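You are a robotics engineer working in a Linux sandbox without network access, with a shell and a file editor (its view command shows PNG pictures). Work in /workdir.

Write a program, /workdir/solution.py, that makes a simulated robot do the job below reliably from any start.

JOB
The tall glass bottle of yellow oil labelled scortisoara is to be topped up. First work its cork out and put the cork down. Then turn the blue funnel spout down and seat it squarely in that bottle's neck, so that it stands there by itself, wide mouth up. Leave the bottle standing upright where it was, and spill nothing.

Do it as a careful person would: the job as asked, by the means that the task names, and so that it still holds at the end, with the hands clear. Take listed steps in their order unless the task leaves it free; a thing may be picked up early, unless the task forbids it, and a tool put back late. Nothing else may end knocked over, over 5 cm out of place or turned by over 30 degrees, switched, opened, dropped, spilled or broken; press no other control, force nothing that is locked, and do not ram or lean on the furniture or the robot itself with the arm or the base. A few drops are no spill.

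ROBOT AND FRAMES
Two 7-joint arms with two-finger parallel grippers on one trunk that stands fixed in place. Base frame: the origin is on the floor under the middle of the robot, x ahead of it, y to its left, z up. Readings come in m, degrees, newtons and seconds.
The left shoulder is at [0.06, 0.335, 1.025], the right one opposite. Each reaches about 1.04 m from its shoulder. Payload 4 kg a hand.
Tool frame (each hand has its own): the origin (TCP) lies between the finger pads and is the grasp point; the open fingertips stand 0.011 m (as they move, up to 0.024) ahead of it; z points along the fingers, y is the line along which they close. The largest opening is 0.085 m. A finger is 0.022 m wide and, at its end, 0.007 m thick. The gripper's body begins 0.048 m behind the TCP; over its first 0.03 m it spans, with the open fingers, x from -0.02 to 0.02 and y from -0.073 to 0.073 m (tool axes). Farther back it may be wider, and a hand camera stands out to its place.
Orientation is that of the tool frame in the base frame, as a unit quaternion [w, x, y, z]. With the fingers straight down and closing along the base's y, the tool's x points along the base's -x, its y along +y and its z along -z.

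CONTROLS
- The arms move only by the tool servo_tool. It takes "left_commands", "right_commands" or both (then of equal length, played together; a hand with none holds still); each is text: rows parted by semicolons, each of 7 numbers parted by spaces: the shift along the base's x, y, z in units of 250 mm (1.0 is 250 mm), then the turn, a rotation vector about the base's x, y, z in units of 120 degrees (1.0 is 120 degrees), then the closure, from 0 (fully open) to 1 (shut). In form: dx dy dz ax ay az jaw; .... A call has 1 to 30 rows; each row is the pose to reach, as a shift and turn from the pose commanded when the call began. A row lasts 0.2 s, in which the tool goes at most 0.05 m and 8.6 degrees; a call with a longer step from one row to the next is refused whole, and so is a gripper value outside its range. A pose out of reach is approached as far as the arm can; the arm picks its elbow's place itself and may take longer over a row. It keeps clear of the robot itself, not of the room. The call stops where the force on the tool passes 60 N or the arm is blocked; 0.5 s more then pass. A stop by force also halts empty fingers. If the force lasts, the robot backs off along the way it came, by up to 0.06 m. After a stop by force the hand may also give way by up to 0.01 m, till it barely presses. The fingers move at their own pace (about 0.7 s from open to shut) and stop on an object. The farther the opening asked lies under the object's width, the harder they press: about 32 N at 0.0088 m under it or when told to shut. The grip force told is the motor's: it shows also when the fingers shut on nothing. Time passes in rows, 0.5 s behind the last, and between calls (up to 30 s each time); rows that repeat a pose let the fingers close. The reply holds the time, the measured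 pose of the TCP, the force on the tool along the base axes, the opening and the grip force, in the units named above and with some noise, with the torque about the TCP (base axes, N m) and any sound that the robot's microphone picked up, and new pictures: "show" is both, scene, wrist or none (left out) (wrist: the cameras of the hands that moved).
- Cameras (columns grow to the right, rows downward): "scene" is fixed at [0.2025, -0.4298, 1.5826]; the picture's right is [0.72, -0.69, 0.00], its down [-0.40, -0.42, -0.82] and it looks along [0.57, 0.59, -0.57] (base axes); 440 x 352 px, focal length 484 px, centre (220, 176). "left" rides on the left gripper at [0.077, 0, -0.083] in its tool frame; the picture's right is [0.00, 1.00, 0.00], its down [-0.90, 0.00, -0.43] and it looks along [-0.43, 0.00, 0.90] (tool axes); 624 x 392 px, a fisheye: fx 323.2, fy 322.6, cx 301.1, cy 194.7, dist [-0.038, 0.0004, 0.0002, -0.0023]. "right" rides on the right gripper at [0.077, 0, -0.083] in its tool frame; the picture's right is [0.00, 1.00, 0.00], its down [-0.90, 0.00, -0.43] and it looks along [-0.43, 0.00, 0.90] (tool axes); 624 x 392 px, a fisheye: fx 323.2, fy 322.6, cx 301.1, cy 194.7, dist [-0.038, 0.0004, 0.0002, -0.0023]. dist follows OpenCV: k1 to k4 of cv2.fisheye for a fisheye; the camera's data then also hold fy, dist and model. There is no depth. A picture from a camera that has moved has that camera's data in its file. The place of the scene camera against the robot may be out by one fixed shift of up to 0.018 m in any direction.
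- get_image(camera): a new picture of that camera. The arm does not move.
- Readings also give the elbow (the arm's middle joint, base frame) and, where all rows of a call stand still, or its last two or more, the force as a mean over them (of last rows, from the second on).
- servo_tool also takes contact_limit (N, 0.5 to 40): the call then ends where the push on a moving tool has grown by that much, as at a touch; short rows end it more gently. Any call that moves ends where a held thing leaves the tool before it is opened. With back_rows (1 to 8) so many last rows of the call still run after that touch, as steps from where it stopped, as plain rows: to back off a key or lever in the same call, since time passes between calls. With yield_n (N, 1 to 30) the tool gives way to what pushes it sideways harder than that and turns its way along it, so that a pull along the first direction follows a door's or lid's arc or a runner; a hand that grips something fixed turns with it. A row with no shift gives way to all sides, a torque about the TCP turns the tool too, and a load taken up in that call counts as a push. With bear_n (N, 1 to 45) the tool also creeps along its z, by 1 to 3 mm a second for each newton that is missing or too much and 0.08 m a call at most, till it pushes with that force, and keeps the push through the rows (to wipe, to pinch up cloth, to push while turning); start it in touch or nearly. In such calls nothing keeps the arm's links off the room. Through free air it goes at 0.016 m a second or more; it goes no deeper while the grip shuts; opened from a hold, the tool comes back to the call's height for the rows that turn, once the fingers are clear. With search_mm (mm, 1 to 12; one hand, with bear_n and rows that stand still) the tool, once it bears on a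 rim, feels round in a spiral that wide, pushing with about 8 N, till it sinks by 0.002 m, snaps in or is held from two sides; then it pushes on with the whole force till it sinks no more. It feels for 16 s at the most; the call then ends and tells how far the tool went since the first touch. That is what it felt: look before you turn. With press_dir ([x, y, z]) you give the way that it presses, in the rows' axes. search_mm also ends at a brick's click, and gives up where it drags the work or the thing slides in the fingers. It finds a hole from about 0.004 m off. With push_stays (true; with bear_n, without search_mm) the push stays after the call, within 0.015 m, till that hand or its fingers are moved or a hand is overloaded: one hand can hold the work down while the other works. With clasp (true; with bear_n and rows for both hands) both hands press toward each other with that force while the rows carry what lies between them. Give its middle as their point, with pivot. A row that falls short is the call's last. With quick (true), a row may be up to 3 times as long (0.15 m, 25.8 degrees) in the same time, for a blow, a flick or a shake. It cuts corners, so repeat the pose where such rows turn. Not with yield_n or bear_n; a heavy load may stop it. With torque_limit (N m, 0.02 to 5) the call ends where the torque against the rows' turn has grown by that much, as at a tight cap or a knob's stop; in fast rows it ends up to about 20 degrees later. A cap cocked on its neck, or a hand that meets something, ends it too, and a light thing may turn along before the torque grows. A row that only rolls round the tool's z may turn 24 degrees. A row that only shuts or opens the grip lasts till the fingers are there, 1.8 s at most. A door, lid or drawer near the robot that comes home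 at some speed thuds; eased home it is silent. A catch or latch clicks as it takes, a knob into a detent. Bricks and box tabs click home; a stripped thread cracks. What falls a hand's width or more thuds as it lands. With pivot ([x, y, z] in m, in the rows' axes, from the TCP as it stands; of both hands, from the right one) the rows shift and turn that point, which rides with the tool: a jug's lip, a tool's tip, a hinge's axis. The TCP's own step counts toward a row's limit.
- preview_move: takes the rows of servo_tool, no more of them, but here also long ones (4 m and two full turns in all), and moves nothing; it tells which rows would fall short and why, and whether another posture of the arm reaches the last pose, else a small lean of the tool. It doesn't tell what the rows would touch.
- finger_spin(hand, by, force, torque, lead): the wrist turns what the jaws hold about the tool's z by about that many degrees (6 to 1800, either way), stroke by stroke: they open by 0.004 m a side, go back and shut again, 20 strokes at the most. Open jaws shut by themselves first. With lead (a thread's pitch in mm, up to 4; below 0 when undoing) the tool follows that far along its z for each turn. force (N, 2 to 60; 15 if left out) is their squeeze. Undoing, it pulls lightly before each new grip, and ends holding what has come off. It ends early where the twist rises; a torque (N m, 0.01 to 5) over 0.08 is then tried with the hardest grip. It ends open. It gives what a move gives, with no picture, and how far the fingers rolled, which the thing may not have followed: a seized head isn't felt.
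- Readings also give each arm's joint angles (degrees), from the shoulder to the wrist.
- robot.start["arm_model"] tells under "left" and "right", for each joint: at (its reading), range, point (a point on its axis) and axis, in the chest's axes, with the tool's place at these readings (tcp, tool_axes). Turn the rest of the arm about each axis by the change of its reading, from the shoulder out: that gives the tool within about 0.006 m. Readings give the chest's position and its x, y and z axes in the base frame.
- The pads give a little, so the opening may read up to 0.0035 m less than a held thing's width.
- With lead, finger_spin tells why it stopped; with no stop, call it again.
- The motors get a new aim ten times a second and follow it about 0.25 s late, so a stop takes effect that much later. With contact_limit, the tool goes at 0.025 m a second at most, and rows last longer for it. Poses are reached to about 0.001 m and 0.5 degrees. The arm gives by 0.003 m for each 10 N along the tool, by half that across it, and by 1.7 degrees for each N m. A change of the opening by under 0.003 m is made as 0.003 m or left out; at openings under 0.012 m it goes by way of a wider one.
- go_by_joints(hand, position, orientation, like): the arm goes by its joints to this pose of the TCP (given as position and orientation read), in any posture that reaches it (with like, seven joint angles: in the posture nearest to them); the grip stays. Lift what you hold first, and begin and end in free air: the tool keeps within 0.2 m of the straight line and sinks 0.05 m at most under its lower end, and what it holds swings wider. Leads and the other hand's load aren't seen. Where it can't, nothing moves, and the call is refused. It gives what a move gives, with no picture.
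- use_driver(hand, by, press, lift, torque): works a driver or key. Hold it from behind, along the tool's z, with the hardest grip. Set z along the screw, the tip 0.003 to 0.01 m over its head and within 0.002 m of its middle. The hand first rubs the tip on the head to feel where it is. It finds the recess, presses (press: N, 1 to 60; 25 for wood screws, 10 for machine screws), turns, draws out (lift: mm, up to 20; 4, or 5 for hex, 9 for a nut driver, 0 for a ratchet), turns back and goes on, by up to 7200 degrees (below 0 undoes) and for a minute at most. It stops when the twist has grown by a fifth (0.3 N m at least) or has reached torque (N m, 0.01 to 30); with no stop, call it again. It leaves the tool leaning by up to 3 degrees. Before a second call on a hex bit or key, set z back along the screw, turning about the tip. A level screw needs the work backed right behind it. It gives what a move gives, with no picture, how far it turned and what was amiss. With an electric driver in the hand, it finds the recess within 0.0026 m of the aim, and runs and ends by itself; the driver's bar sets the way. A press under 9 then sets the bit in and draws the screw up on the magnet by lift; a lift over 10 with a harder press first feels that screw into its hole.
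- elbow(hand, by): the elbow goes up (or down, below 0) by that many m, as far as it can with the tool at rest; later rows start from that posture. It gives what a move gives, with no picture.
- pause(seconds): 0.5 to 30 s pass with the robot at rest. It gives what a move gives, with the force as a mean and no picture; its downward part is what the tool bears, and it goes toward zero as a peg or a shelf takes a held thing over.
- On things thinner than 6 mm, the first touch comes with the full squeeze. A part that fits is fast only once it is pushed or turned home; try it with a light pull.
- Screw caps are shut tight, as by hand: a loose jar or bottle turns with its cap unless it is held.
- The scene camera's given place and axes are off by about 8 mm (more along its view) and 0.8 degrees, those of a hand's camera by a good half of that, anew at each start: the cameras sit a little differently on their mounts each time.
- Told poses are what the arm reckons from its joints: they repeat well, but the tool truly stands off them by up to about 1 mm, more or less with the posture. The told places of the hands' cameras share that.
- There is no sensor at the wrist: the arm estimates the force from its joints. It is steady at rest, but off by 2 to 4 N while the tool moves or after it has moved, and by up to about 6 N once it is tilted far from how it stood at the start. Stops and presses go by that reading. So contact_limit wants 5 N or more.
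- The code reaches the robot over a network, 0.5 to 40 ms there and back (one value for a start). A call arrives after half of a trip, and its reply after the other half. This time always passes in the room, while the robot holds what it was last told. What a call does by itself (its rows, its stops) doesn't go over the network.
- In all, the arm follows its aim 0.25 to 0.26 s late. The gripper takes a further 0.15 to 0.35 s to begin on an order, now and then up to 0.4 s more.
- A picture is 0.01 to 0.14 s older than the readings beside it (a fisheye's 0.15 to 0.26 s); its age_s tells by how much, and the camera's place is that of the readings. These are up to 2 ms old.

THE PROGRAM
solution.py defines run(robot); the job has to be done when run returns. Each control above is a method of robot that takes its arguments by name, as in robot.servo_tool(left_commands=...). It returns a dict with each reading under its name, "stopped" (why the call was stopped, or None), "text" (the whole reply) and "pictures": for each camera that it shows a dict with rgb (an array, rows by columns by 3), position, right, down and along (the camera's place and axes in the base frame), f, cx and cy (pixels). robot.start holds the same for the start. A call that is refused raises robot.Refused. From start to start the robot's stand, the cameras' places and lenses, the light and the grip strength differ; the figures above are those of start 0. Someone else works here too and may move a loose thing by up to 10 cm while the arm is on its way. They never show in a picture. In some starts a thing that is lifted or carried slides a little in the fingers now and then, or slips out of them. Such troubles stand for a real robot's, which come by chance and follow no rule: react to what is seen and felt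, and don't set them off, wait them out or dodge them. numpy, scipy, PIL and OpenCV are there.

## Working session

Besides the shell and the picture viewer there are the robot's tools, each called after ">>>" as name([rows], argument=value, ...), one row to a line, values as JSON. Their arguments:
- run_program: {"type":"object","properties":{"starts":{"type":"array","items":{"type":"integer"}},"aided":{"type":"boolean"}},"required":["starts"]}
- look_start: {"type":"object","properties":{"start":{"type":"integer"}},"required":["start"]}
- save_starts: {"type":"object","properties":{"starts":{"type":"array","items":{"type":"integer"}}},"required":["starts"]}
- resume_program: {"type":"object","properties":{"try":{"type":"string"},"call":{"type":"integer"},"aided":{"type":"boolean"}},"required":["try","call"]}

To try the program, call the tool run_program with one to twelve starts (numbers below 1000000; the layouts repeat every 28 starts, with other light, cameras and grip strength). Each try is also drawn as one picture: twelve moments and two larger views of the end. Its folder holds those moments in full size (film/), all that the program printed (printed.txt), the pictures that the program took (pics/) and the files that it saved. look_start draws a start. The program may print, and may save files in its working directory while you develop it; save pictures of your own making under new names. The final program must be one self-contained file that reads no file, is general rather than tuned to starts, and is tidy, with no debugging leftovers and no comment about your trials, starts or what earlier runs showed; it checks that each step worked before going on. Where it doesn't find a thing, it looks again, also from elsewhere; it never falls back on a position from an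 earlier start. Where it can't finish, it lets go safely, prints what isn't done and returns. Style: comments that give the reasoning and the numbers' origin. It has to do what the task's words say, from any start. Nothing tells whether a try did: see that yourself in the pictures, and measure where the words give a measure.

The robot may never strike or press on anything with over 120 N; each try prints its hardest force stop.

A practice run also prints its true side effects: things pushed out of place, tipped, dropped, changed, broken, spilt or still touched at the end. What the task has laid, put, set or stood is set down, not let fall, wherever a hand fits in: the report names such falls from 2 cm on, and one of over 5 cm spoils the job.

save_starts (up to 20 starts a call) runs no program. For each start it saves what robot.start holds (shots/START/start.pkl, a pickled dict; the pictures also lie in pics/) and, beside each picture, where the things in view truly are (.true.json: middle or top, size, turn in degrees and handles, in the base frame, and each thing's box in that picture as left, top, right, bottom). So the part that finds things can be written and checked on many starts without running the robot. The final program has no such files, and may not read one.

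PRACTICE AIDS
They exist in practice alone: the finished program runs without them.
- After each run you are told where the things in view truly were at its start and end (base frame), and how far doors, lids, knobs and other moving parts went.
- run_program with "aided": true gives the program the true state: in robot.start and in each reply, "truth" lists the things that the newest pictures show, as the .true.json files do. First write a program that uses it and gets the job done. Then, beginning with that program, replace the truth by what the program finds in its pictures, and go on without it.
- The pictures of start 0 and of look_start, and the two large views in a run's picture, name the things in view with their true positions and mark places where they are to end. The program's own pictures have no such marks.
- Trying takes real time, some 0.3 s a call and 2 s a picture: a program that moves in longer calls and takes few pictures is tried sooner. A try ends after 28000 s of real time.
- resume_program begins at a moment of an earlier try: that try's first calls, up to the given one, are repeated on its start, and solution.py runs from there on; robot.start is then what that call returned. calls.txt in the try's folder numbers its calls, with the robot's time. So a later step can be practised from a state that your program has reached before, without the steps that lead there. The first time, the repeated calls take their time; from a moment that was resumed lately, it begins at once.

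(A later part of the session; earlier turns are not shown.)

```bash
cd /workdir && ls && cmp solution.py good2.py && echo same; diff src_good2/b_vision.py src/b_vision.py; for f in a_head c_arms d_job; do diff src_good2/$f.py src/$f.py; done; cat build.sh
```

```text
__pycache__
aided_old.py
bh.py
build.sh
cand2.py
cs.py
dev.py
dv.py
fin.py
final.py
fz.py
geo.py
good1.py
good2.py
h2.py
hist.py
ik.py
lb.py
lg.py
lib0.py
mont.py
moved.py
pics
pv.py
pv2.py
rect.py
rl.py
runs
shots
solution.py
src
src_bak_0339
src_good1
src_good2
st.py
start0
t1.py
t2.py
t3.py
t34.py
t4.py
t70.py
t70b.py
t90.py
t90b.py
t90c.py
tcork.py
tv.py
twd.py
tyaw.py
view
wd.py
x1.py
x2.py
x3.py
x4.py
x5.py
same
260,261c260,262
<         cork.append(seen(view.cork, 0, [(s, CORK_TOP - h) for s in (-0.006, 0.006)
<                                         for h in (0.002, 0.012)]))
---
>         # The cork is grown by 3 pixels, as much as the cameras can be out against each other.
>         cork.append(seen(cv2.dilate(view.cork, np.ones((7, 7))), 0,
>                          [(s, CORK_TOP - h) for s in (-0.006, 0.006) for h in (0.002, 0.012)]))
287c288
<         if matched > 0.025 and abs(right @ (cork.origin - middle)) < 0.003:
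---
>         if matched > 0.02 and abs(right @ (cork.origin - middle)) < 0.003:
296a298,305
> def body_middle(view, foot):
>     """The foot, shifted sideways to the middle of the oil as it shows in this picture."""
>     sides, right = np.arange(-0.036, 0.0361, 0.0005), view.frame(foot)[1]
>     lines = foot + sides[:, None] * right + np.array([0.085, 0.10])[:, None, None] * UP
>     oil = view.sample(view.oil, lines).max(axis=0) > 0.5
>     return foot + right * (sides[oil][[0, -1]].mean() if oil.any() else 0.0)
> 
> 
298c307,311
<     """The direction in which the labelled face looks, from where the label shows."""
---
>     """The direction in which the labelled face looks, from where the label shows on the body.
> 
>     A millimetre between the two makes 2.5 degrees, so both are taken from the same picture.
>     """
>     feet = [body_middle(view, foot) for view in views]
305c318
<         middle = foot + out * BOTTLE_SIDE / 2 + UP * LABEL_HEIGHT
---
>         middle = out * BOTTLE_SIDE / 2 + UP * LABEL_HEIGHT
308,310c321,323
<         scores.append(sum(max(0.0, view.frame(middle)[0] @ out - 0.3) / 0.7
<                           * ((2 * view.sample(view.label, lines) - 1) * weights).mean() ** 3
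<                           for view in views))
---
>         scores.append(sum(max(0.0, view.frame(own + middle)[0] @ out - 0.3) / 0.7
>                           * ((2 * view.sample(view.label, own + lines) - 1) * weights).mean() ** 3
>                           for view, own in zip(views, feet)))
#!/bin/bash
cd /workdir
cat src/a_head.py src/b_vision.py src/c_arms.py src/d_job.py > dev.py
grep -v '^ *DBG(' dev.py > final.py
if [ "$1" = final ]; then cp final.py solution.py; else cat dev.py src/z_dev.py $1 > solution.py; fi
python3 -m py_compile solution.py && wc -l solution.py
```

```bash
cd /workdir && wc solution.py && sed -n 1,420p solution.py
```

```text
 1021  6016 48708 solution.py
"""Uncork the scortisoara oil bottle and seat the blue funnel in its neck.

The left hand steadies the bottle while the right hand works the cork out and stands it on the
table. The left hand then takes the funnel by its spout, rolls it over and, guided by both hand
cameras, lowers it into the neck. Lengths are in m and angles in degrees, in the base frame.
"""
from contextlib import suppress

import cv2
import numpy as np
from scipy import ndimage
from scipy.optimize import least_squares, minimize
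from scipy.spatial.transform import Rotation

UP = np.array([0.0, 0.0, 1.0])

# The work place.
TABLE_Z = 0.75
CLEAR_Z = TABLE_Z + 0.33            # corks reach 0.23, and a hand hangs up to 0.1 under its TCP
WRIST_X = 0.53                      # chair backs stand at x = 0.4, as high as a low wrist

# Sizes of the things, measured in pictures. Heights count from the table.
BOTTLE_SIDE = 0.046                 # the body is square
LIP_HEIGHT, LIP_RADIUS = 0.211, 0.015
LABEL_HEIGHT, LABEL_HALF = 0.062, (0.0205, 0.013)
CORK_TOP, CORK_LENGTH, CORK_WIDTH = 0.2275, 0.029, 0.0215
FUNNEL_LENGTH, FUNNEL_RADIUS = 0.125, 0.0575
SPOUT_LENGTH, SPOUT_WIDTH = 0.052, 0.018

# Round things as convex parts, each a list of (distance along the axis, radius).
CORK = [[(0.0, 0.0108), (CORK_LENGTH, 0.009)]]                      # from its top
SPOUT = [(0.0, 0.0055), (SPOUT_LENGTH, 0.0078)]                     # from its tip
FUNNEL = [SPOUT, [(SPOUT_LENGTH, 0.0078), (0.118, FUNNEL_RADIUS), (FUNNEL_LENGTH, FUNNEL_RADIUS)]]

# The gripper.
OPEN, SHUT = 0.085, 0.0
HAND_LENGTH = 0.31                  # from the wrist to the TCP
TRIES = 5                           # of any one step


class Failure(Exception):
    """A step could not be done, also on trying again."""


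class Slipped(Failure):
    """What a hand carried has left its fingers."""


def unit(v):
    return v / np.linalg.norm(v, axis=-1, keepdims=True)


def flat(v):
    return np.asarray(v) * [1.0, 1.0, 0.0]


def at_height(point, z):
    return flat(point) + UP * z


def heading(yaw):
    return np.array([np.cos(np.radians(yaw)), np.sin(np.radians(yaw)), 0.0])


def angle_between(a, b):
    return np.degrees(np.arccos(np.clip(unit(a) @ unit(b), -1, 1)))


def apart(a, b):
    """Distance between two points, seen from above."""
    return np.linalg.norm(flat(a - b))


def across(axis):
    """Two unit vectors square to the axis and to each other."""
    first = unit(np.cross(axis, np.eye(3)[np.argmin(np.abs(axis))]))
    return first, np.cross(axis, first)


def ramp(x, low, high):
    return np.clip((x - low) / (high - low), 0, 1)


# ---------------------------------------------------------------------------------------------
# Seeing
# ---------------------------------------------------------------------------------------------

class View:
    """A hand camera's fisheye picture, with its geometry and a 0..1 map for each colour."""

    def __init__(self, picture, mount_error=(0.0, 0.0, 0.0)):
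        self.axes = np.array([picture["right"], picture["down"], picture["along"]], float)
        self.position = np.asarray(picture["position"], float) + np.dot(mount_error, self.axes)
        self.focal = np.array([picture["f"], picture["fy"]])
        self.centre = np.array([picture["cx"], picture["cy"]])
        self.lens = np.r_[picture["dist"][::-1], 1.0]
        rgb = cv2.GaussianBlur(picture["rgb"].astype(np.float32) / 255, (0, 0), 0.7)
        self.shade = np.log(rgb.mean(axis=2) + 0.04)    # logarithmic: edges ignore the exposure
        hue, sat, value = cv2.split(cv2.cvtColor(rgb, cv2.COLOR_RGB2HSV))
        hue = (hue + 120) % 360 - 120                   # red in the middle of the scale
        value = value / np.percentile(value, 90)        # relative to the white table
        # Hue / saturation in this room's warm light: cork 14-23 / 0.75-0.95, label 21-28 / 0.85,
        # oil 42-52 / 0.8-0.95, table 10-30 / under 0.2 (0.35 in shadow). The green oils have
        # nearly the yellow one's hue, but only 0.7 of its brightness.
        self.cork = ramp(hue, 4, 9) * ramp(hue, 33, 28) * ramp(sat, 0.45, 0.70)
        self.label = (ramp(hue, 10, 16) * ramp(hue, 37, 31) * ramp(sat, 0.55, 0.72)
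                      * ramp(value, 0.45, 0.65))
        self.oil = (ramp(hue, 32, 38) * ramp(hue, 66, 58) * ramp(sat, 0.45, 0.68)
                    * ramp(value, 0.55, 0.85))
        warm = (hue > -15) & (hue < 70)
        self.table = np.float32((value > 0.5) & (sat < np.where(warm, 0.42, 0.1)))
        # In light or shadow the funnel has 1.4 times as much blue as green; the table has 0.9,
        # the gripper under 1.0. Pink pots have that too, but far more red than blue.
        red, green, blue = cv2.split(rgb + 0.02)
        self.blue = ramp(blue / green, 0.98, 1.22) * ramp(red / blue, 1.35, 1.15)

    def project(self, points):
        local = (points - self.position) @ self.axes.T
        off_axis = np.hypot(local[..., 0], local[..., 1]) + 1e-12
        theta = np.arctan2(off_axis, local[..., 2])
        scale = theta * np.polyval(self.lens, np.minimum(theta, 1.3) ** 2) / off_axis
        return self.centre + self.focal * local[..., :2] * scale[..., None]

    def rays(self, pixels):
        plane = (pixels - self.centre) / self.focal
        bent = np.linalg.norm(plane, axis=-1, keepdims=True) + 1e-12
        theta = bent
        for _ in range(6):
            theta = bent / np.polyval(self.lens, theta ** 2)
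        return np.concatenate([plane / bent * np.sin(theta), np.cos(theta)], -1) @ self.axes

    def sample(self, image, points, outside=0.0):
        """The image's values where the points appear."""
        return pick(image, self.project(points), outside)

    def frame(self, point):
        """Level unit vectors at a point: toward the camera, and to the camera's right."""
        toward = unit(flat(self.position - point))
        return toward, np.cross(UP, toward)

    def outline(self, image):
        """Rays through the places where a colour map passes one half, to part of a pixel."""
        level = image - 0.5
        pixels = []
        for a, b, step in ((level[:, :-1], level[:, 1:], (1, 0)), (level[:-1], level[1:], (0, 1))):
            row, column = np.nonzero((a > 0) != (b > 0))
            part = a[row, column] / (a[row, column] - b[row, column])
            pixels.append(np.c_[column, row] + part[:, None] * step)
        return self.rays(np.vstack(pixels))


def pick(image, pixels, outside=0.0):
    return ndimage.map_coordinates(image, [pixels[..., 1], pixels[..., 0]], np.float32,
                                   order=1, cval=outside)


def mount_error(view, tcp, tool, opening):
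    """How far a hand camera sits from its told place, in its own axes, and how well that fits.

    The open finger pads are the reference: 22 x 37.5 mm, ending 11 mm ahead of the TCP, with a
    dark inner face and a light upper side. Matching their edges also takes up the camera's small
    turn where it matters, near the fingers.
    """
    points, lighter = [], []
    for side in (-1, 1):
        y = side * opening / 2
        # Each edge: its two ends and the way to its lighter side, in tool axes; how many points.
        for start, end, light, count in (
                ((-0.008, y, 0.011), (0.008, y, 0.011), (0, 0, 1), 8),                  # pad's end
                ((-0.011, y, -0.02), (-0.011, y, 0.007), (-1, 0, 0), 10),               # underside
                ((0.011, y + side * 0.0009, -0.022), (0.011, y + side * 0.0009, 0.007),
                 (0, side, 0), 10),                                                     # upper side
                ((0.011, y + side * 0.002, -0.0265), (0.011, y + side * 0.006, -0.0265),
                 (0, 0, 1), 6)):                                                        # its root
            line = tcp + np.linspace(start, end, count) @ tool.T
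            along = unit(view.project(line[-1]) - view.project(line[0]))
            normal = np.array([-along[1], along[0]])
            towards = view.project(line[0] + 0.001 * tool @ light) - view.project(line[0])
            points.append(line)
            lighter.append(np.tile(normal * np.sign(normal @ towards), (count, 1)))
    points, lighter = np.vstack(points), np.vstack(lighter)

    def contrast(errors, gap):
        pixels = view.project(points - (errors @ view.axes)[..., None, :])
        step = pick(view.shade, pixels + gap * lighter) - pick(view.shade, pixels - gap * lighter)
        return np.tanh(step / 0.6).mean(axis=-1)

    # Mounts are off by some 4 mm, and up to four times that along the view.
    grid = np.mgrid[-14:14.1:1.4, -14:14.1:1.4, -30:30.1:3].reshape(3, -1).T / 1000
    best = grid[np.argmax(contrast(grid, 3.0))]
    for gap in (2.0, 1.0):
        best = minimize(lambda e: -contrast(e, gap), best, method="Nelder-Mead", options={
            "initial_simplex": best + np.vstack([np.zeros(3), np.eye(3) * 0.001]),
            "xatol": 2e-5, "fatol": 1e-4}).x
    return best, contrast(best, 2.0)


class Body:
    """A round thing's pose: the point where its shape begins, and the way its axis runs."""

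    def __init__(self, shape, origin, axis):
        self.shape, self.origin, self.axis = shape, np.asarray(origin, float), unit(axis)

    def at(self, distance):
        return self.origin + np.multiply.outer(distance, self.axis)

    def rings(self, part):
        angles = np.linspace(0, 2 * np.pi, 36, endpoint=False)[:, None]
        first, second = across(self.axis)
        circle = np.cos(angles) * first + np.sin(angles) * second
        return np.vstack([self.at(distance) + radius * circle for distance, radius in part])

    def gap(self, view, rays):
        """How far each ray passes outside the silhouette (below 0: inside), in m."""
        sight = self.at(self.shape[-1][-1][0] / 2) - view.position
        reach = np.linalg.norm(sight)
        screen = np.array(across(sight / reach)).T

        def on_screen(directions):
            return directions @ screen / np.maximum(directions @ sight / reach ** 2, 1e-6)[:, None]

        spots, gaps = on_screen(rays), []
        for part in self.shape:
            points = on_screen(self.rings(part) - view.position)
            hull = points[cv2.convexHull(np.float32(points), returnPoints=False)[:, 0]]
            normals = unit((np.roll(hull, -1, axis=0) - hull) @ [[0, -1], [1, 0]])
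            gaps.append((spots @ normals.T - (hull * normals).sum(axis=1)).max(axis=1))
        return np.min(gaps, axis=0)

    def distance_along(self, view, rays):
        """Where along the axis each ray passes it."""
        square = self.axis - rays * (rays @ self.axis)[:, None]
        return square @ (view.position - self.origin) / np.maximum(square @ self.axis, 1e-6)


def fit_body(guess, view, rays, slack, leans=False):
    """Move a body till its silhouette follows the outline rays; also gives the length matched.

    It moves across the line of sight, and either leans sideways or, unwillingly, comes nearer or
    farther: one picture tells no more. The band in which outline points count narrows round by
    round, which sheds the edges of whatever hides the body or touches it in the picture.
    """
    body = guess
    sight = guess.origin - view.position
    pixel = np.linalg.norm(sight) / view.focal[0]
    shifts = np.array([*across(unit(sight)), unit(sight) * (not leans)])
    lean = unit(np.cross(guess.axis, sight)) * 10 * leans
    stiffness = np.array([0.02, 0.02, 0.02 if leans else 0.4])

    def moved(p):
        return Body(guess.shape, guess.origin + p @ shifts, guess.axis + p[2] * lean)

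    found = np.zeros(3)
    for band in np.geomspace(slack, max(2 * pixel, 0.0015), 4):
        near = rays[np.abs(body.gap(view, rays)) < band]
        near = near[::len(near) // 400 + 1]

        def misfit(p):
            gaps = moved(p).gap(view, near) / (band / 3)
            return np.r_[np.sign(gaps) * np.sqrt(np.log1p(gaps ** 2)), stiffness * p / (band / 3)]

        found = least_squares(misfit, found, x_scale=0.01, max_nfev=20).x
        body = moved(found)
    # A slanting outline crosses about 1.27 rows and columns for each pixel of its length.
    return body, (np.abs(body.gap(view, rays)) < max(1.5 * pixel, 0.001)).sum() * pixel / 1.27


def meet(sightings, height):
    """The point nearest to all sight lines, each a (view, point seen), at about that height."""
    rows, values = [UP / 0.001], [height / 0.001]       # heights are known to a millimetre
    for view, point in sightings:
        sight = point - view.position
        # What is left of a camera's error grows by half a degree beyond its fingers.
        doubt = 0.0007 + 0.008 * abs(np.linalg.norm(sight) - 0.12)
        for normal in across(unit(sight)):
            rows.append(normal / doubt)
            values.append(normal @ point / doubt)
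    return np.linalg.lstsq(np.array(rows), np.array(values), rcond=None)[0]


def find_band(view, image, guess, radius, slack, slack_up=0.0):
    """A point on the sight line to the middle of a band that is low in the image, or None.

    Both edges must show, about two radii apart and within the slack of the guess.
    """
    step = 0.0002
    right = view.frame(guess)[1]
    sideways = np.arange(-slack - radius - 0.005, slack + radius + 0.005, step)
    upward = np.arange(-slack_up - 0.0016, slack_up + 0.0016, step)
    points = (guess + sideways[None, :, None] * right
              + upward[:, None, None] * np.cross(right, unit(guess - view.position)))
    strips = ndimage.uniform_filter1d(view.sample(image, points), 15, axis=0)[7:-7]     # 3 mm high
    # The rise to the right, across about a pixel.
    blur = max(0.0004, np.linalg.norm(guess - view.position) / view.focal[0] * 0.7) / step
    rise = ndimage.gaussian_filter1d(strips, blur, axis=1, order=1) * blur * 2.5
    plainest, middle = 0.25, None                       # true edges make 0.5 to 1
    for half in range(round((radius - 0.0012) / step), round((radius + 0.0012) / step) + 1):
        both = np.sqrt(np.maximum(-np.roll(rise, half, axis=1), 0)
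                       * np.maximum(np.roll(rise, -half, axis=1), 0)) * (np.abs(sideways) < slack)
        if both.max() > plainest:
            plainest, middle = both.max(), points[7:-7][np.unravel_index(both.argmax(), both.shape)]
    return middle


def table_grid(step):
    """The part of the table that the hands can reach."""
    x, y = np.mgrid[0.68:1.14:step, -0.5:0.5:step]
    return np.stack([x, y, np.full_like(x, TABLE_Z)], axis=-1)


def peak(points, likeness, least):
    """The middle of the best patch of points, or None if none is alike enough."""
    best = np.argmax(likeness)
    if likeness[best] < least:
        return None
    patch = ((likeness > 0.85 * likeness[best])
             & (np.linalg.norm(points - points[best], axis=1) < 0.03))
    return np.average(points[patch], axis=0, weights=likeness[patch])


def bottle_likeness(views, feet, corked):
    """0..1 for each foot point: yellow oil with the wide orange label across it, under a cork.

    The other bottles have green or red oil, or a narrow, pale label.
    """
    oil, label, cork = [], [], []
    for view in views:
        toward, right = view.frame(feet)

        def seen(image, front, spots):
            return np.mean([view.sample(image, feet + front * toward + side * right + UP * height)
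                            for side, height in spots], axis=0)

        face = BOTTLE_SIDE / 2
        oil.append(seen(view.oil, face, [(s, h) for s in (-0.015, 0, 0.015)
                                         for h in (0.09, 0.115)]))
        band = seen(view.label, face, [(s, LABEL_HEIGHT + h) for s in (-0.014, -0.005, 0.005, 0.014)
                                       for h in (-0.008, 0.008)])
        border = [seen(view.oil, face, [(s, LABEL_HEIGHT + h) for s in (-0.01, 0, 0.01)])
                  for h in (-0.019, 0.019)]
        label.append(band * np.sqrt(border[0] * border[1]))
        cork.append(seen(view.cork, 0, [(s, CORK_TOP - h) for s in (-0.006, 0.006)
                                        for h in (0.002, 0.012)]))
    likeness = np.max(label, axis=0) * np.mean(oil, axis=0)
    return likeness * np.min(cork, axis=0) if corked else likeness


def find_bottle(views, corked):
    """The foot of the scortisoara bottle, to some 5 mm, or None."""
    feet = table_grid(0.005).reshape(-1, 3)
    return peak(feet, bottle_likeness(views, feet, corked), 0.25)


def cork_in_neck(views, foot):
    """The bottle's foot to about 2 mm, from its cork; None if no cork shows there."""
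    top, sightings = at_height(foot, TABLE_Z + CORK_TOP), []
    for view in views:
        # Red things behind it can have its colour, so its two flanks are found first, as a pair.
        middle = find_band(view, -view.cork, top - 0.006 * UP, CORK_WIDTH / 2, 0.012, 0.003)
        if middle is None:
            continue
        right, rays = view.frame(top)[1], view.outline(view.cork)
        cork = Body(CORK, top + right * (right @ (middle - top)), -UP)
        for slack in (0.005, 0.003):
            # The glass bends the view of the cork's lower part, so only the top 9 mm are used.
            upper = rays[cork.distance_along(view, rays) < 0.009]
            cork, matched = fit_body(cork, view, upper, slack)
        # Some 40 mm can be matched. A fit that has left the flanks has followed something else.
        if matched > 0.025 and abs(right @ (cork.origin - middle)) < 0.003:
            sightings.append((view, cork.origin))
    return at_height(meet(sightings, TABLE_Z + CORK_TOP), TABLE_Z) if sightings else None


def corked_bottle(views):
    foot = find_bottle(views, corked=True)
    return None if foot is None else cork_in_neck(views, foot)


def label_yaw(views, foot):
    """The direction in which the labelled face looks, from where the label shows."""
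    wide, high = LABEL_HALF
    sides = np.arange(-wide - 0.006, wide + 0.006, 0.001)
    weights = np.where(np.abs(sides) < wide, 1.0, -1.0)
    yaws, scores = np.arange(0, 360, 1.0), []
    for yaw in yaws:
        out = heading(yaw)
        middle = foot + out * BOTTLE_SIDE / 2 + UP * LABEL_HEIGHT
        lines = (middle + sides[:, None] * np.cross(UP, out)
                 + np.array([-0.6, 0.6])[:, None, None] * high * UP)
        scores.append(sum(max(0.0, view.frame(middle)[0] @ out - 0.3) / 0.7
                          * ((2 * view.sample(view.label, lines) - 1) * weights).mean() ** 3
                          for view in views))
    return yaws[np.argmax(scores)]


def find_lip(view, guess, slack):
    """A point on the sight line to the middle of the open neck's lip, or None.

    Light is trapped in the thick glass bead, so that from any side it shows two dark ears, a
    lip's width apart and 3 mm under its top, against the lighter room.
    """
    ears = find_band(view, view.shade, guess - 0.003 * UP, LIP_RADIUS, slack, slack)
    return None if ears is None else ears + 0.003 * UP


def open_neck(views, foot):
    """The bottle's foot to some 5 mm, from its bare lip; None if no lip shows there."""
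    lips = [(view, find_lip(view, foot + UP * LIP_HEIGHT, 0.015)) for view in views]
    sightings = [(view, middle) for view, middle in lips if middle is not None]
    return at_height(meet(sightings, TABLE_Z + LIP_HEIGHT), TABLE_Z) if sightings else None


def open_bottle(views):
    foot = find_bottle(views, corked=False)
    return None if foot is None else open_neck(views, foot)


def find_standing_funnel(views):
    """The middle of the funnel's mouth if it stands on it, else None."""
    feet = table_grid(0.005).reshape(-1, 3)
```

```bash
cd /workdir && sed -n 420,1021p solution.py
```

```text
    feet = table_grid(0.005).reshape(-1, 3)
    # Spots just inside and just outside its silhouette: toward the camera, sideways, up.
    inside = ((0, 0, 0.118), (0, 0, 0.09), (0, 0, 0.06), (0, -0.025, 0.035), (0, 0.025, 0.035),
              (0, -0.048, 0.005), (0, 0.048, 0.005), (0.048, 0, 0.005))
    outside = ((0, 0, 0.14), (0, -0.015, 0.11), (0, 0.015, 0.11), (0, -0.068, 0.005),
               (0, 0.068, 0.005), (0.07, 0, 0))
    likeness = 0.0
    for view in views:
        toward, right = view.frame(feet)
        inner, outer = (
            np.mean([view.sample(view.blue, feet + front * toward + side * right + UP * up)
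                     for front, side, up in spots], axis=0) for spots in (inside, outside))
        likeness = likeness + (inner - outer) / len(views)
    foot = peak(feet, likeness, 0.45)
    if foot is None:
        return None
    guess = Body(FUNNEL, foot + UP * FUNNEL_LENGTH, -UP)
    middle, sightings = 0.08, []
    for view in views:
        funnel, matched = fit_body(guess, view, view.outline(view.blue), 0.012)
        if matched > 0.1:                               # of some 350 mm
            sightings.append((view, funnel.at(middle)))
    if not sightings:
        return None
    return at_height(meet(sightings, TABLE_Z + FUNNEL_LENGTH - middle), TABLE_Z)


def fit_raised_funnel(guess, view):
    """A funnel that is mouth up, as a camera beside it sees it, or None."""
    rays = view.outline(view.blue)
    funnel, _ = fit_body(guess, view, rays, 0.03, leans=True)
    # The cone's flanks mirror the table and lose some of their colour: they will do for a first
    # fit, but the fine one goes by spout and rim.
    along = funnel.distance_along(view, rays)
    ends = rays[(along < 0.05) | (along > 0.12)]
    funnel, matched = fit_body(funnel, view, ends, 0.006, leans=True)
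    return funnel if matched > 0.06 else None           # of some 170 mm


def cross_bearing(sightings, height):
    """Where two sight lines, each a (view, point seen), cross as seen from above."""
    normals = [view.frame(point)[1] for view, point in sightings]
    offsets = [normal @ point for normal, (_, point) in zip(normals, sightings)]
    return np.linalg.solve([*normals, UP], [*offsets, height])


def spout_over_neck(own, other, funnel, lip):
    """The held funnel and the lip, or None; seen by the hand that holds it and by the other.

    Both are measured in the same two pictures, so that what is left of the cameras' errors shifts
    them alike and drops out of the aim.
    """
    closing = own.axes[0]
    for _ in range(3):
        seen = fit_raised_funnel(funnel, other)
        if seen is None:
            return None
        # The pads keep the spout in the plane between them, which gives the distance and the
        # lean that the other camera can't tell.
        sight = seen.origin - other.position
        tip = seen.origin + sight * ((funnel.origin - seen.origin) @ closing) / (sight @ closing)
        axis = np.cross(closing, np.cross(sight, seen.axis))
        funnel = Body(FUNNEL, tip, axis * np.sign(axis[2]))
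    # That fit is good to a millimetre; the spout's own end, where it shows under the fingers, to
    # half of one. The hand's camera has it blue between dark fingers, the other one dark against
    # the table.
    end, radius = funnel.at(0.005), SPOUT[0][1]
    own_end = find_band(own, -own.blue, end, radius, 0.008, 0.003)
    other_end = find_band(other, other.shade, end, radius, 0.0018, 0.003)
    lips = [(view, find_lip(view, lip, 0.01)) for view in (own, other)]
    if own_end is None or any(point is None for _, point in lips):
        return None
    end = cross_bearing([(own, own_end), (other, end if other_end is None else other_end)], end[2])
    return Body(FUNNEL, end - 0.005 * funnel.axis, funnel.axis), cross_bearing(lips, lip[2])


def funnel_in_neck(view, lip):
    """How deep the spout stands in the neck and how far the funnel leans; None if it is gone."""
    funnel = fit_raised_funnel(Body(FUNNEL, lip - 0.045 * UP, UP), view)
    ears = find_lip(view, lip, 0.008)
    if funnel is None or ears is None:
        return None
    # The rim is seen best. It is taken to be as far off as the neck.
    toward, sight = view.frame(lip)[0], funnel.at(FUNNEL_LENGTH) - view.position
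    rim = view.position + sight * ((lip - view.position) @ toward) / (sight @ toward)
    return FUNNEL_LENGTH - (rim - ears)[2], angle_between(rim - ears, UP)


def cork_on_table(view, spot):
    """Whether the cork stands or lies within 3 cm of the spot."""
    offsets = np.mgrid[-0.03:0.031:0.003, -0.03:0.031:0.003, 0.009:0.01].reshape(3, -1).T
    return (view.sample(view.cork, spot + offsets) > 0.9).mean() > 0.04     # it covers a tenth


def free_spot(views, wanted):
    """The place nearest to the wanted one with a hand's breadth of bare table round it, or None.

    A spot that one camera can't see, behind something tall, another one usually can.
    """
    step = 0.005
    points = table_grid(step)
    bare = np.max([view.sample(view.table, points) for view in views], axis=0) > 0.5
    room = ndimage.distance_transform_edt(np.pad(ndimage.median_filter(bare, 3), 1))[1:-1, 1:-1]
    spots = points[room * step > 0.06]
    return spots[np.argmin(np.linalg.norm(spots - wanted, axis=1))] if len(spots) else None


# ---------------------------------------------------------------------------------------------
# Moving
# ---------------------------------------------------------------------------------------------

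def turn(axis, degrees):
    return Rotation.from_rotvec(np.asarray(axis) * degrees, degrees=True).as_matrix()


def pointing(yaw, pitch=0.0, roll=0.0):
    """Tool axes with the fingers along yaw and dipped by pitch. At roll 0 the camera is on top."""
    level = np.array([[0, 0, 1], [0, -1, 0], [1, 0, 0]])
    return Rotation.from_euler("ZYX", [yaw, pitch, roll], degrees=True).as_matrix() @ level


class Arm:
    """One arm. It keeps the pose last commanded, from which the rows of a call count."""

    def __init__(self, robot, name):
        self.robot, self.name = robot, name
        self.note(robot.start)
        self.position, self.tool = self.tcp, self.axes
        self.opening = OPEN
        self.mount_error = np.zeros(3)

    def note(self, reply):
        self.tcp = np.array(reply[self.name + "_position"])
        self.axes = Rotation.from_quat(np.roll(reply[self.name + "_orientation"], -1)).as_matrix()
        self.width = reply[self.name + "_width"]
        self.joints = reply[self.name + "_joint angles"]

    def follow(self, poses, **options):
        """Run through (position, tool axes) poses; False if the hand was stopped or fell short."""
        rows = [[*(position - self.position) / 0.25,
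                 *Rotation.from_matrix(tool @ self.tool.T).as_rotvec(degrees=True) / 120,
                 1 - self.opening / OPEN] for position, tool in poses]
        text = "; ".join(" ".join(f"{number:.5f}" for number in row) for row in rows)
        reply = self.robot.servo_tool(**{self.name + "_commands": text}, show="none", **options)
        self.note(reply)
        arrived = not reply["stopped"] and np.linalg.norm(self.tcp - poses[-1][0]) < 0.01
        self.position, self.tool = poses[-1] if arrived else (self.tcp, self.axes)
        return arrived

    def reach(self, position=None, tool=None, step=0.04, **options):
        """Go straight to a pose, by so many m (and up to 7 degrees) a row; True if it got there."""
        shift = np.zeros(3) if position is None else position - self.position
        twist = Rotation.from_matrix(np.eye(3) if tool is None else tool @ self.tool.T)
        count = np.ceil(max(np.linalg.norm(shift) / step, np.degrees(twist.magnitude()) / 7, 1))
        poses = [(self.position + shift * part,
                  turn(twist.as_rotvec(), np.degrees(part)) @ self.tool)
                 for part in np.arange(1, count + 1) / count]
        return all(self.follow(poses[first:first + 30], **options)
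                   for first in range(0, len(poses), 30))

    def move(self, position=None, tool=None, step=0.04):
        """As reach, through free air, where nothing may be in the way."""
        arrived = self.reach(position, tool, step)
        if self.opening == SHUT and self.width < 0.008:     # the spout's tip is 11 mm thick
            raise Slipped(f"a thing slipped from the {self.name} hand")
        if not arrived:
            raise Failure(f"the {self.name} arm could not get where it had to go")

    def approach(self, position, tool):
        """Go slowly up to a thing that may have been moved into the way; False at a touch."""
        return self.reach(position, tool, step=0.015, contact_limit=10)

    def back_off(self, distance):
        self.move(self.position - distance * self.tool[:, 2], step=0.02)

    def roll_over(self):
        """Roll by half a turn about the fingers, toward the middle of the wrist's range."""
        way = -1 if self.joints[6] > 0 else 1
        for _ in range(2):
            self.move(tool=turn(self.tool[:, 2], way * 90) @ self.tool)

    def upside_down(self):
        return self.tool[2, 0] < -0.5

    def set_down(self, lowest, margin):
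        """Lower what is held till the table bears it, at most the margin above the lowest place."""
        self.move(lowest + (margin + 0.005) * UP, step=0.03)
        for _ in range(TRIES):
            self.reach(lowest, step=0.005, contact_limit=5)
            if self.tcp[2] < lowest[2] + margin:        # a stop above that is the reading's noise
                return

    def travel(self, position, tool):
        """Go to a pose by way of a height at which the hand clears everything on the table."""
        if self.position[2] < CLEAR_Z - 0.005:
            self.move(at_height(self.position, CLEAR_Z))
        if tool[:, 0] @ self.tool[:, 0] < -0.5:
            self.roll_over()
        self.move(at_height(position, max(position[2], CLEAR_Z)), tool)
        if position[2] < CLEAR_Z:
            self.move(position)

    def swing(self, position, tool):
        """Go to a pose in free air with the elbow up and the wrist in the middle of its ranges."""
        quaternion = np.roll(Rotation.from_matrix(tool).as_quat(), 1)
        self.note(self.robot.go_by_joints(hand=self.name, position=list(map(float, position)),
                                          orientation=list(map(float, quaternion)),
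                                          like=[20, 37, 1, 132, -4, -69, 0]))
        if np.linalg.norm(self.tcp - position) > 0.01:
            raise Failure(f"the {self.name} arm was stopped on its way to the table")
        self.position, self.tool = position, tool

    def grip(self, opening):
        """Open or shut to that width, and wait for the fingers, which begin up to 0.75 s late."""
        self.opening = opening
        self.follow([(self.position, self.tool)] * 4)

    def holds(self, size):
        """Whether the shut fingers stand a thing's width apart. The pads give by up to 3.5 mm."""
        return self.opening == SHUT and size - 0.007 < self.width < size + 0.005

    def picture(self):
        # Pictures are up to 0.26 s older than the pose told with them, so the arm rests first.
        self.note(self.robot.pause(seconds=0.5))
        return self.robot.get_image(camera=self.name)["pictures"][self.name]

    def look(self):
        return View(self.picture(), self.mount_error)

    def calibrate(self):
        """Find the camera's true place from the open fingers; gives the view it was found in."""
        picture = self.picture()
        error, contrast = mount_error(View(picture), self.tcp, self.axes, self.width)
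        if contrast > 0.4:                              # 0.7 when all edges are matched
            self.mount_error = error
        return View(picture, self.mount_error)


# ---------------------------------------------------------------------------------------------
# The job
# ---------------------------------------------------------------------------------------------

# Places from which the left hand overlooks the table: x, y, z, yaw, pitch. The right mirrors them.
LOOKOUTS = ((0.60, 0.22, CLEAR_Z, -22, 12), (0.70, 0.32, CLEAR_Z + 0.05, -45, 22),
            (0.66, 0.12, CLEAR_Z + 0.10, -5, 28))

# Bearings of the two hands at the neck: nearly square to each other, and such that neither camera
# has the other bottles behind the lip.
WATCH_YAW, FUNNEL_YAW = 58, -22


def lookout(arm, number):
    x, y, z, yaw, pitch = LOOKOUTS[number]
    side = 1 if arm.name == "left" else -1
    return np.array([x, side * y, z]), pointing(side * yaw, pitch)


def stayed(before, now, limit):
    return now is not None and apart(before, now) < limit


class Job:
    def __init__(self, robot):
        self.left, self.right = Arm(robot, "left"), Arm(robot, "right")
        self.views = []             # the pictures in which a thing was last searched for
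        self.bottle = None          # the middle of the bottle's foot
        self.cork_spot = None       # where the cork is to stand
        self.cork_is_out = False
        self.funnel_grip = None     # the left hand's pose as it took the funnel
        self.spout_width = None     # and its opening then

    # Looking ---------------------------------------------------------------------------------

    def get_ready(self):
        for arm in (self.left, self.right):
            arm.swing(*lookout(arm, 0))
            arm.calibrate()

    def search(self, what, find, *arms):
        """Look for a thing from where these hands are, and then from the lookouts."""
        for number in (None, *range(len(LOOKOUTS))):
            if number is not None:
                for arm in arms:
                    arm.travel(*lookout(arm, number))
            self.views = [arm.look() for arm in arms]
            found = find(self.views)
            if found is not None:
                return found
        raise Failure(f"{what} was not found")

    def watch_bottle(self):
        """Put the right camera square to the left hand's view, over the other bottles' corks."""
        self.right.travel(at_height(self.bottle - 0.135 * heading(WATCH_YAW), TABLE_Z + 0.28),
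                          pointing(WATCH_YAW, 6))

    # The bottle ------------------------------------------------------------------------------

    def hold_bottle(self):
        """Take the bottle by two flat sides, so that it neither lifts nor turns with its cork."""
        left = self.left
        for _ in range(TRIES):
            self.bottle = self.search("the scortisoara bottle", corked_bottle, left, self.right)
            if self.reach_bottle():
                left.grip(SHUT)
                if left.holds(BOTTLE_SIDE):
                    return
            self.release_bottle()
            left.travel(*lookout(left, 0))
        raise Failure("the bottle could not be gripped")

    def reach_bottle(self):
        """Bring the fingers round the bottle by stages; False if it is moved meanwhile."""
        left, right = self.left, self.right

        def approach(views):
            # Of the bottle's four sides, take the one that the left arm meets from its own side.
            return (label_yaw(views, self.bottle) + 85) % 90 - 85

        yaw = approach(self.views)
        self.watch_bottle()
        left.travel(self.bottle - 0.10 * heading(yaw) + 0.20 * UP, pointing(yaw))
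        views = [left.look(), right.look()]
        foot, watched = cork_in_neck(views, self.bottle), cork_in_neck(views[1:], self.bottle)
        if watched is None or not stayed(self.bottle, foot, 0.015):
            return False
        self.bottle = foot
        self.views += views
        yaw = approach(views)
        for back in (0.07, 0.0):
            # 0.11 up is just under the bottle's shoulder, and leaves the neck to the other hand.
            if not (left.approach(foot - back * heading(yaw) + 0.11 * UP, pointing(yaw))
                    and stayed(watched, cork_in_neck([right.look()], watched), 0.003)):
                return False
        return True

    def release_bottle(self):
        self.left.grip(OPEN)
        self.left.back_off(0.06)

    # The cork --------------------------------------------------------------------------------

    def pull_cork(self):
        right = self.right
        # In front of the bottle and to the right of the left hand, the table is empty as a rule.
        self.cork_spot = free_spot(self.views, self.bottle + 0.12 * heading(205))
        if self.cork_spot is None:
            raise Failure("there is no room on the table for the cork")
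        # Dipped by 28 degrees, the hand clears the left one, and can later reach the table.
        tool = pointing(15, 28)
        gripped = False
        for _ in range(TRIES):
            views = [right.look()]
            right.opening = 0.047
            right.move(self.bottle + CORK_TOP * UP - 0.07 * tool[:, 2], tool)
            views.append(right.look())
            foot = cork_in_neck(views, self.bottle)
            if foot is not None:
                # Here the pads cover the cork, and their lowest corner just clears the lip.
                right.move(foot + (CORK_TOP + 0.0025) * UP - 0.004 * tool[:, 2], step=0.015)
                right.grip(SHUT)
                gripped = True
                self.cork_is_out = self.work_cork_out()
                if self.cork_is_out:
                    return
                right.grip(0.047)
                right.back_off(0.05)
            elif gripped and open_neck(views, self.bottle) is not None:
                return                                  # it came out, but left the fingers
            right.opening = OPEN
            self.watch_bottle()
        raise Failure("the cork did not come out")

    def work_cork_out(self):
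        """Twist the cork to and fro while drawing it up; True if it is then free and held."""
        right = self.right
        if not right.holds(CORK_WIDTH):
            return False
        start, tool = right.position, right.tool
        # 13 mm of it are in the neck; 30 mm leave room for the give of both arms.
        right.follow([(start + 0.002 * row * UP, turn(UP, 8 * np.sin(row * np.pi / 3)) @ tool)
                      for row in range(1, 16)])
        if not right.holds(CORK_WIDTH):
            return False
        # A cork that is still in the neck won't come sideways.
        if not right.reach(right.position - 0.025 * unit(flat(tool[:, 2])), contact_limit=10):
            right.reach(start, tool, step=0.01)
            return False
        return right.holds(CORK_WIDTH)

    def put_cork_down(self):
        """Stand the cork on the table. Its loss on the way is told, but doesn't stop the job."""
        right, spot = self.right, self.cork_spot
        held = False
        if right.holds(CORK_WIDTH):
            with suppress(Slipped):
                right.move(at_height(spot, TABLE_Z + 0.2), step=0.03)
                right.set_down(spot + 0.024 * UP, 0.02)     # its foot is 34 mm under the TCP
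                held = right.holds(CORK_WIDTH)
            right.grip(0.043)
            right.move(right.position - 0.05 * right.tool[:, 2] + 0.02 * UP, step=0.02)
        right.opening = OPEN
        if not (held and cork_on_table(right.look(), spot)):
            print("Not done, as it got away from the fingers: putting the cork down")

    # The funnel ------------------------------------------------------------------------------

    def place_funnel(self):
        """Seat the funnel. If it slides too far in the fingers, stand it down and take it anew."""
        self.right.travel(*lookout(self.right, 0))
        self.release_bottle()
        for _ in range(2 * TRIES):
            with suppress(Slipped):
                self.take_funnel()
                if self.has_funnel():
                    self.turn_funnel_over()
                    if self.insert_spout() and self.seat_funnel():
                        return
                if self.left.holds(SPOUT_WIDTH):
                    self.put_funnel_back()
            self.right.travel(*lookout(self.right, 0))
        raise Failure("the spout did not go into the neck")

    def has_funnel(self):
        """Whether the funnel is in the hand, with enough of its spout free to go into the neck.

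        The spout tapers: the fingers have closed by 1.5 mm once it has slid by 14 mm.
        """
        return self.left.holds(SPOUT_WIDTH) and self.left.width > self.spout_width - 0.0015

    def take_funnel(self):
        """Take the standing funnel by the root of its spout, with level fingers, and lift it."""
        left = self.left
        for _ in range(TRIES):
            left.opening = OPEN
            left.travel(*lookout(left, 0))
            if self.reach_funnel(self.search("the funnel", find_standing_funnel, left, self.right)):
                left.grip(SHUT)
                self.funnel_grip, self.spout_width = (left.position, left.tool), left.width
                if left.holds(SPOUT_WIDTH):
                    left.move(at_height(left.position, TABLE_Z + 0.17), step=0.015)
                    return
                left.grip(OPEN)
        raise Failure("the funnel could not be picked up")

    def reach_funnel(self, foot):
        """Bring the fingers round the spout by stages; False if the funnel is moved meanwhile."""
        left = self.left
        # The nearer the funnel, the more from the side, to keep the wrist beyond the chair.
        yaw = -np.degrees(np.arccos(np.clip((foot[0] - WRIST_X) / (HAND_LENGTH + 0.06), 0.4, 0.9)))
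        left.travel(foot - 0.09 * heading(yaw) + 0.21 * UP, pointing(yaw, 18))
        # At last the pads lie just above the cone, with the spout 5 mm ahead of the TCP.
        for back, height, limit in ((0.07, 0.11, 0.02), (0.005, 0.087, 0.008)):
            seen = find_standing_funnel([left.look()])
            if not (stayed(foot, seen, limit)
                    and left.approach(seen - back * heading(yaw) + height * UP, pointing(yaw))):
                return False
            foot = seen
        return True

    def turn_funnel_over(self):
        """Roll the held funnel over, so far from the bottle that its sweep of 0.11 m clears it."""
        left = self.left
        beside = at_height(self.bottle + 0.19 * heading(93), TABLE_Z + 0.17)
        if left.upside_down():                          # it may be over the bottle
            left.travel(beside, pointing(FUNNEL_YAW, 0, 180))
        else:
            left.move(beside, pointing(FUNNEL_YAW), step=0.02)
        left.roll_over()

    def put_funnel_back(self):
        """Stand the held funnel on its mouth where it was taken from."""
        left = self.left
        position, tool = self.funnel_grip
        if left.upside_down():
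            self.turn_funnel_over()
        left.move(at_height(position, TABLE_Z + 0.17), tool, step=0.02)
        left.set_down(position - 0.005 * UP, 0.035)     # it may have slid down by most of its spout
        left.grip(OPEN)
        left.back_off(0.06)

    def find_neck(self, afresh):
        """See from close by that the open bottle is where it was let go, or find its new place."""
        for _ in range(TRIES):
            self.watch_bottle()
            foot = open_neck([self.right.look()], self.bottle)
            if stayed(self.bottle, foot, 0.02 if afresh else 0.009):
                self.bottle = foot if afresh else self.bottle
                return
            self.bottle, afresh = self.search("the open bottle", open_bottle, self.right), True
        raise Failure("the bottle's neck was not found")

    def aim_funnel(self, aside):
        """Hold the spout upright, 15 mm over the neck.

        Gives its tip in the tool's axes and the fingers' width as that was seen, or None.
        """
        left, right = self.left, self.right
        lip = self.bottle + LIP_HEIGHT * UP
        # The tip and the axis as gripped. The funnel may have slid since, so the pictures decide.
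        tip, axis = np.array([0.038, 0.0, 0.005]), np.array([-1.0, 0.0, 0.0])
        left.travel(lip + 0.018 * UP - left.tool @ tip, left.tool)
        for _ in range(TRIES):
            views, width = [left.look(), right.look()], left.width
            held = Body(FUNNEL, left.tcp + left.axes @ tip, left.axes @ axis)
            seen = spout_over_neck(*views, held, lip) if self.has_funnel() else None
            if seen is None:
                return None
            funnel, lip = seen
            self.bottle = at_height(lip, TABLE_Z)
            tip, axis = (funnel.origin - left.tcp) @ left.axes, funnel.axis @ left.axes
            aim, lean = lip + aside + 0.015 * UP, angle_between(funnel.axis, UP)
            # The lean is seen to a degree, and the neck takes up 3.
            upright = turn(unit(np.cross(funnel.axis, UP)), lean) if lean > 2.5 else np.eye(3)
            left.move(aim - upright @ left.axes @ tip, upright @ left.tool, step=0.01)
            # The spout has 1.8 mm of play in the neck; a step smaller than that needs no new look.
            if apart(aim, funnel.origin) < 0.0015 and lean <= 2.5:
                return tip, width
        return None

    def insert_spout(self):
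        """Lower the spout into the neck as far as the fingers allow; False if it won't go in."""
        left = self.left
        aimed, blind = None, 0
        for attempt in range(TRIES):
            if blind == 2 or not self.has_funnel():
                break
            if aimed is None:
                self.find_neck(afresh=attempt > 0)
            # After a second miss, aim a little to one side and then to the others.
            aimed = self.aim_funnel(0.001 * heading(120 * attempt) * (attempt > 1))
            if aimed is None:
                blind += 1
                continue
            tip, width = aimed
            if tip[0] < 0.026:                          # it has slid too far to reach into the neck
                break
            hover = left.position
            # The fingers, 11 mm under the TCP, stop 7 mm short of the lip, twice the arm's error:
            # one that rested on the lip would drag the bottle over as it opens.
            left.reach(at_height(hover, TABLE_Z + LIP_HEIGHT + 0.018), step=0.004, contact_limit=5)
            depth = TABLE_Z + LIP_HEIGHT - (left.tcp + left.axes @ tip)[2]
            # Fingers that have closed further tell of a slide, which spoils the aim.
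            if depth > 0.006 and left.width > width - 0.0002:
                return True
            left.move(hover, step=0.01)
        return False

    def seat_funnel(self):
        """Let the funnel down into the neck; False if it doesn't stay there."""
        left = self.left
        position, tool = left.position, left.tool
        neck, lip = at_height(self.bottle, position[2]), self.bottle + LIP_HEIGHT * UP
        openings = np.arange(0.0205, 0.055, 0.008)      # from the spout's root to the seated cone
        for twist in (0, 2, 11, -10):
            if twist:
                # Spout and neck are not quite round: one that wedges early is lifted and turned.
                left.move(position, tool, step=0.015)
                for opening in openings[:0:-1]:
                    left.grip(opening)
                left.move(neck + turn(UP, twist) @ (position - neck), turn(UP, twist) @ tool)
            # As the fingers part, the cone slides down between them: it sinks and doesn't fall.
            for opening in (*openings[openings > left.opening], OPEN):
                left.grip(opening)
            left.back_off(0.1)
            seen = funnel_in_neck(self.right.look(), lip) or funnel_in_neck(left.look(), lip)
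            if seen is None:
                return False
            depth, lean = seen
            if depth > 0.042 and lean < 5:              # right home, it is 47 mm deep
                return True
        if depth < 0.03 or lean > 8:
            raise Failure("the funnel does not sit squarely")
        return True

    # The end ---------------------------------------------------------------------------------

    def let_go(self):
        """Set down whatever is still carried, open both hands and draw them back."""
        if self.cork_is_out and self.right.holds(CORK_WIDTH):
            self.put_cork_down()
        if self.left.holds(SPOUT_WIDTH):
            self.put_funnel_back()
        for arm in (self.right, self.left):
            arm.grip(OPEN)
            arm.back_off(0.05)


def run(robot):
    job = Job(robot)
    steps = [("looking over the table", job.get_ready), ("steadying the bottle", job.hold_bottle),
             ("working the cork out", job.pull_cork), ("putting the cork down", job.put_cork_down),
             ("seating the funnel", job.place_funnel)]
    try:
        while steps:
            steps[0][1]()
            steps.pop(0)
    except (Failure, robot.Refused) as trouble:
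        print(f"Not done, as {trouble}:", ", ".join(name for name, _ in steps))
    try:
        job.let_go()
    except (Failure, robot.Refused) as trouble:
        print("The hands are not clear:", trouble)
```

```bash
cd /workdir && cat tyaw.py; cat fin.py
```

```text
from fin import *
import dv
old={}; exec(open('src_good2/a_head.py').read()+open('src_good2/b_vision.py').read(),old)
out=[]
def one(vs,ns):
    b=corked_bottle(vs); f=cork_in_neck(ns,b)
    if f is None: print('no near cork'); f=b
    out.append((old['label_yaw'](vs,b),label_yaw(vs,b),old['label_yaw'](ns,f),label_yaw(ns,f),label_yaw(vs+ns,f)))
for r in runs('029_*','032_*'):
    R=Fin(r[5:]); j=8 if r.endswith('90') else 4
    one([R.V(2),R.V(3)],[R.V(j),R.V(j+1)])
for r in runs('01[678]_*'):
    R=Run(r); one([R.V(i) for i in R.idx('search<hold_bottle')[:2]],[R.V(i) for i in R.idx('reach_bottle')[:2]])
A=np.array(out)-218
print(len(A),'cols: far old, far new, near old, near new, all new'); print('mean',A.mean(0),'sd',A.std(0),'min',A.min(0),'max',A.max(0)); print(A[23])
# load the pictures of a try of the clean program
from dv import *
import json
_REF=None
class Fin:
    def __init__(s,r):
        s.F=[f for f in sorted(glob.glob(f'runs/{r}/pics/*.png')) if not f.split('/')[-1].startswith('000')]
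        s.P=[dict(json.load(open(f[:-3]+'json')),rgb=cv2.imread(f)[:,:,::-1].copy()) for f in s.F]
        s.E={}
        cam=np.array([[0,1,0],[-.90,0,-.43],[-.43,0,.90]]); 
        global _REF
        if _REF is None:
            R=pickle.load(open('runs/030_start70/pics.pkl','rb'))[3:5]
            _REF=[((np.array(p['position'])-pose(p,p['cam'])[0]),pose(p,p['cam'])[1]) for p in R]
        for i,c in ((0,'left'),(1,'right')):
            y=.22 if c=='left' else -.22
            A=_REF[i][1]; tcp=np.array([.6,y,CLEAR_Z])
            s.E[c],q=mount_error(View(s.P[i]),tcp,A,.0851)
    def V(s,i): return View(s.P[i],s.E['left' if 'left' in s.F[i] else 'right'])
```

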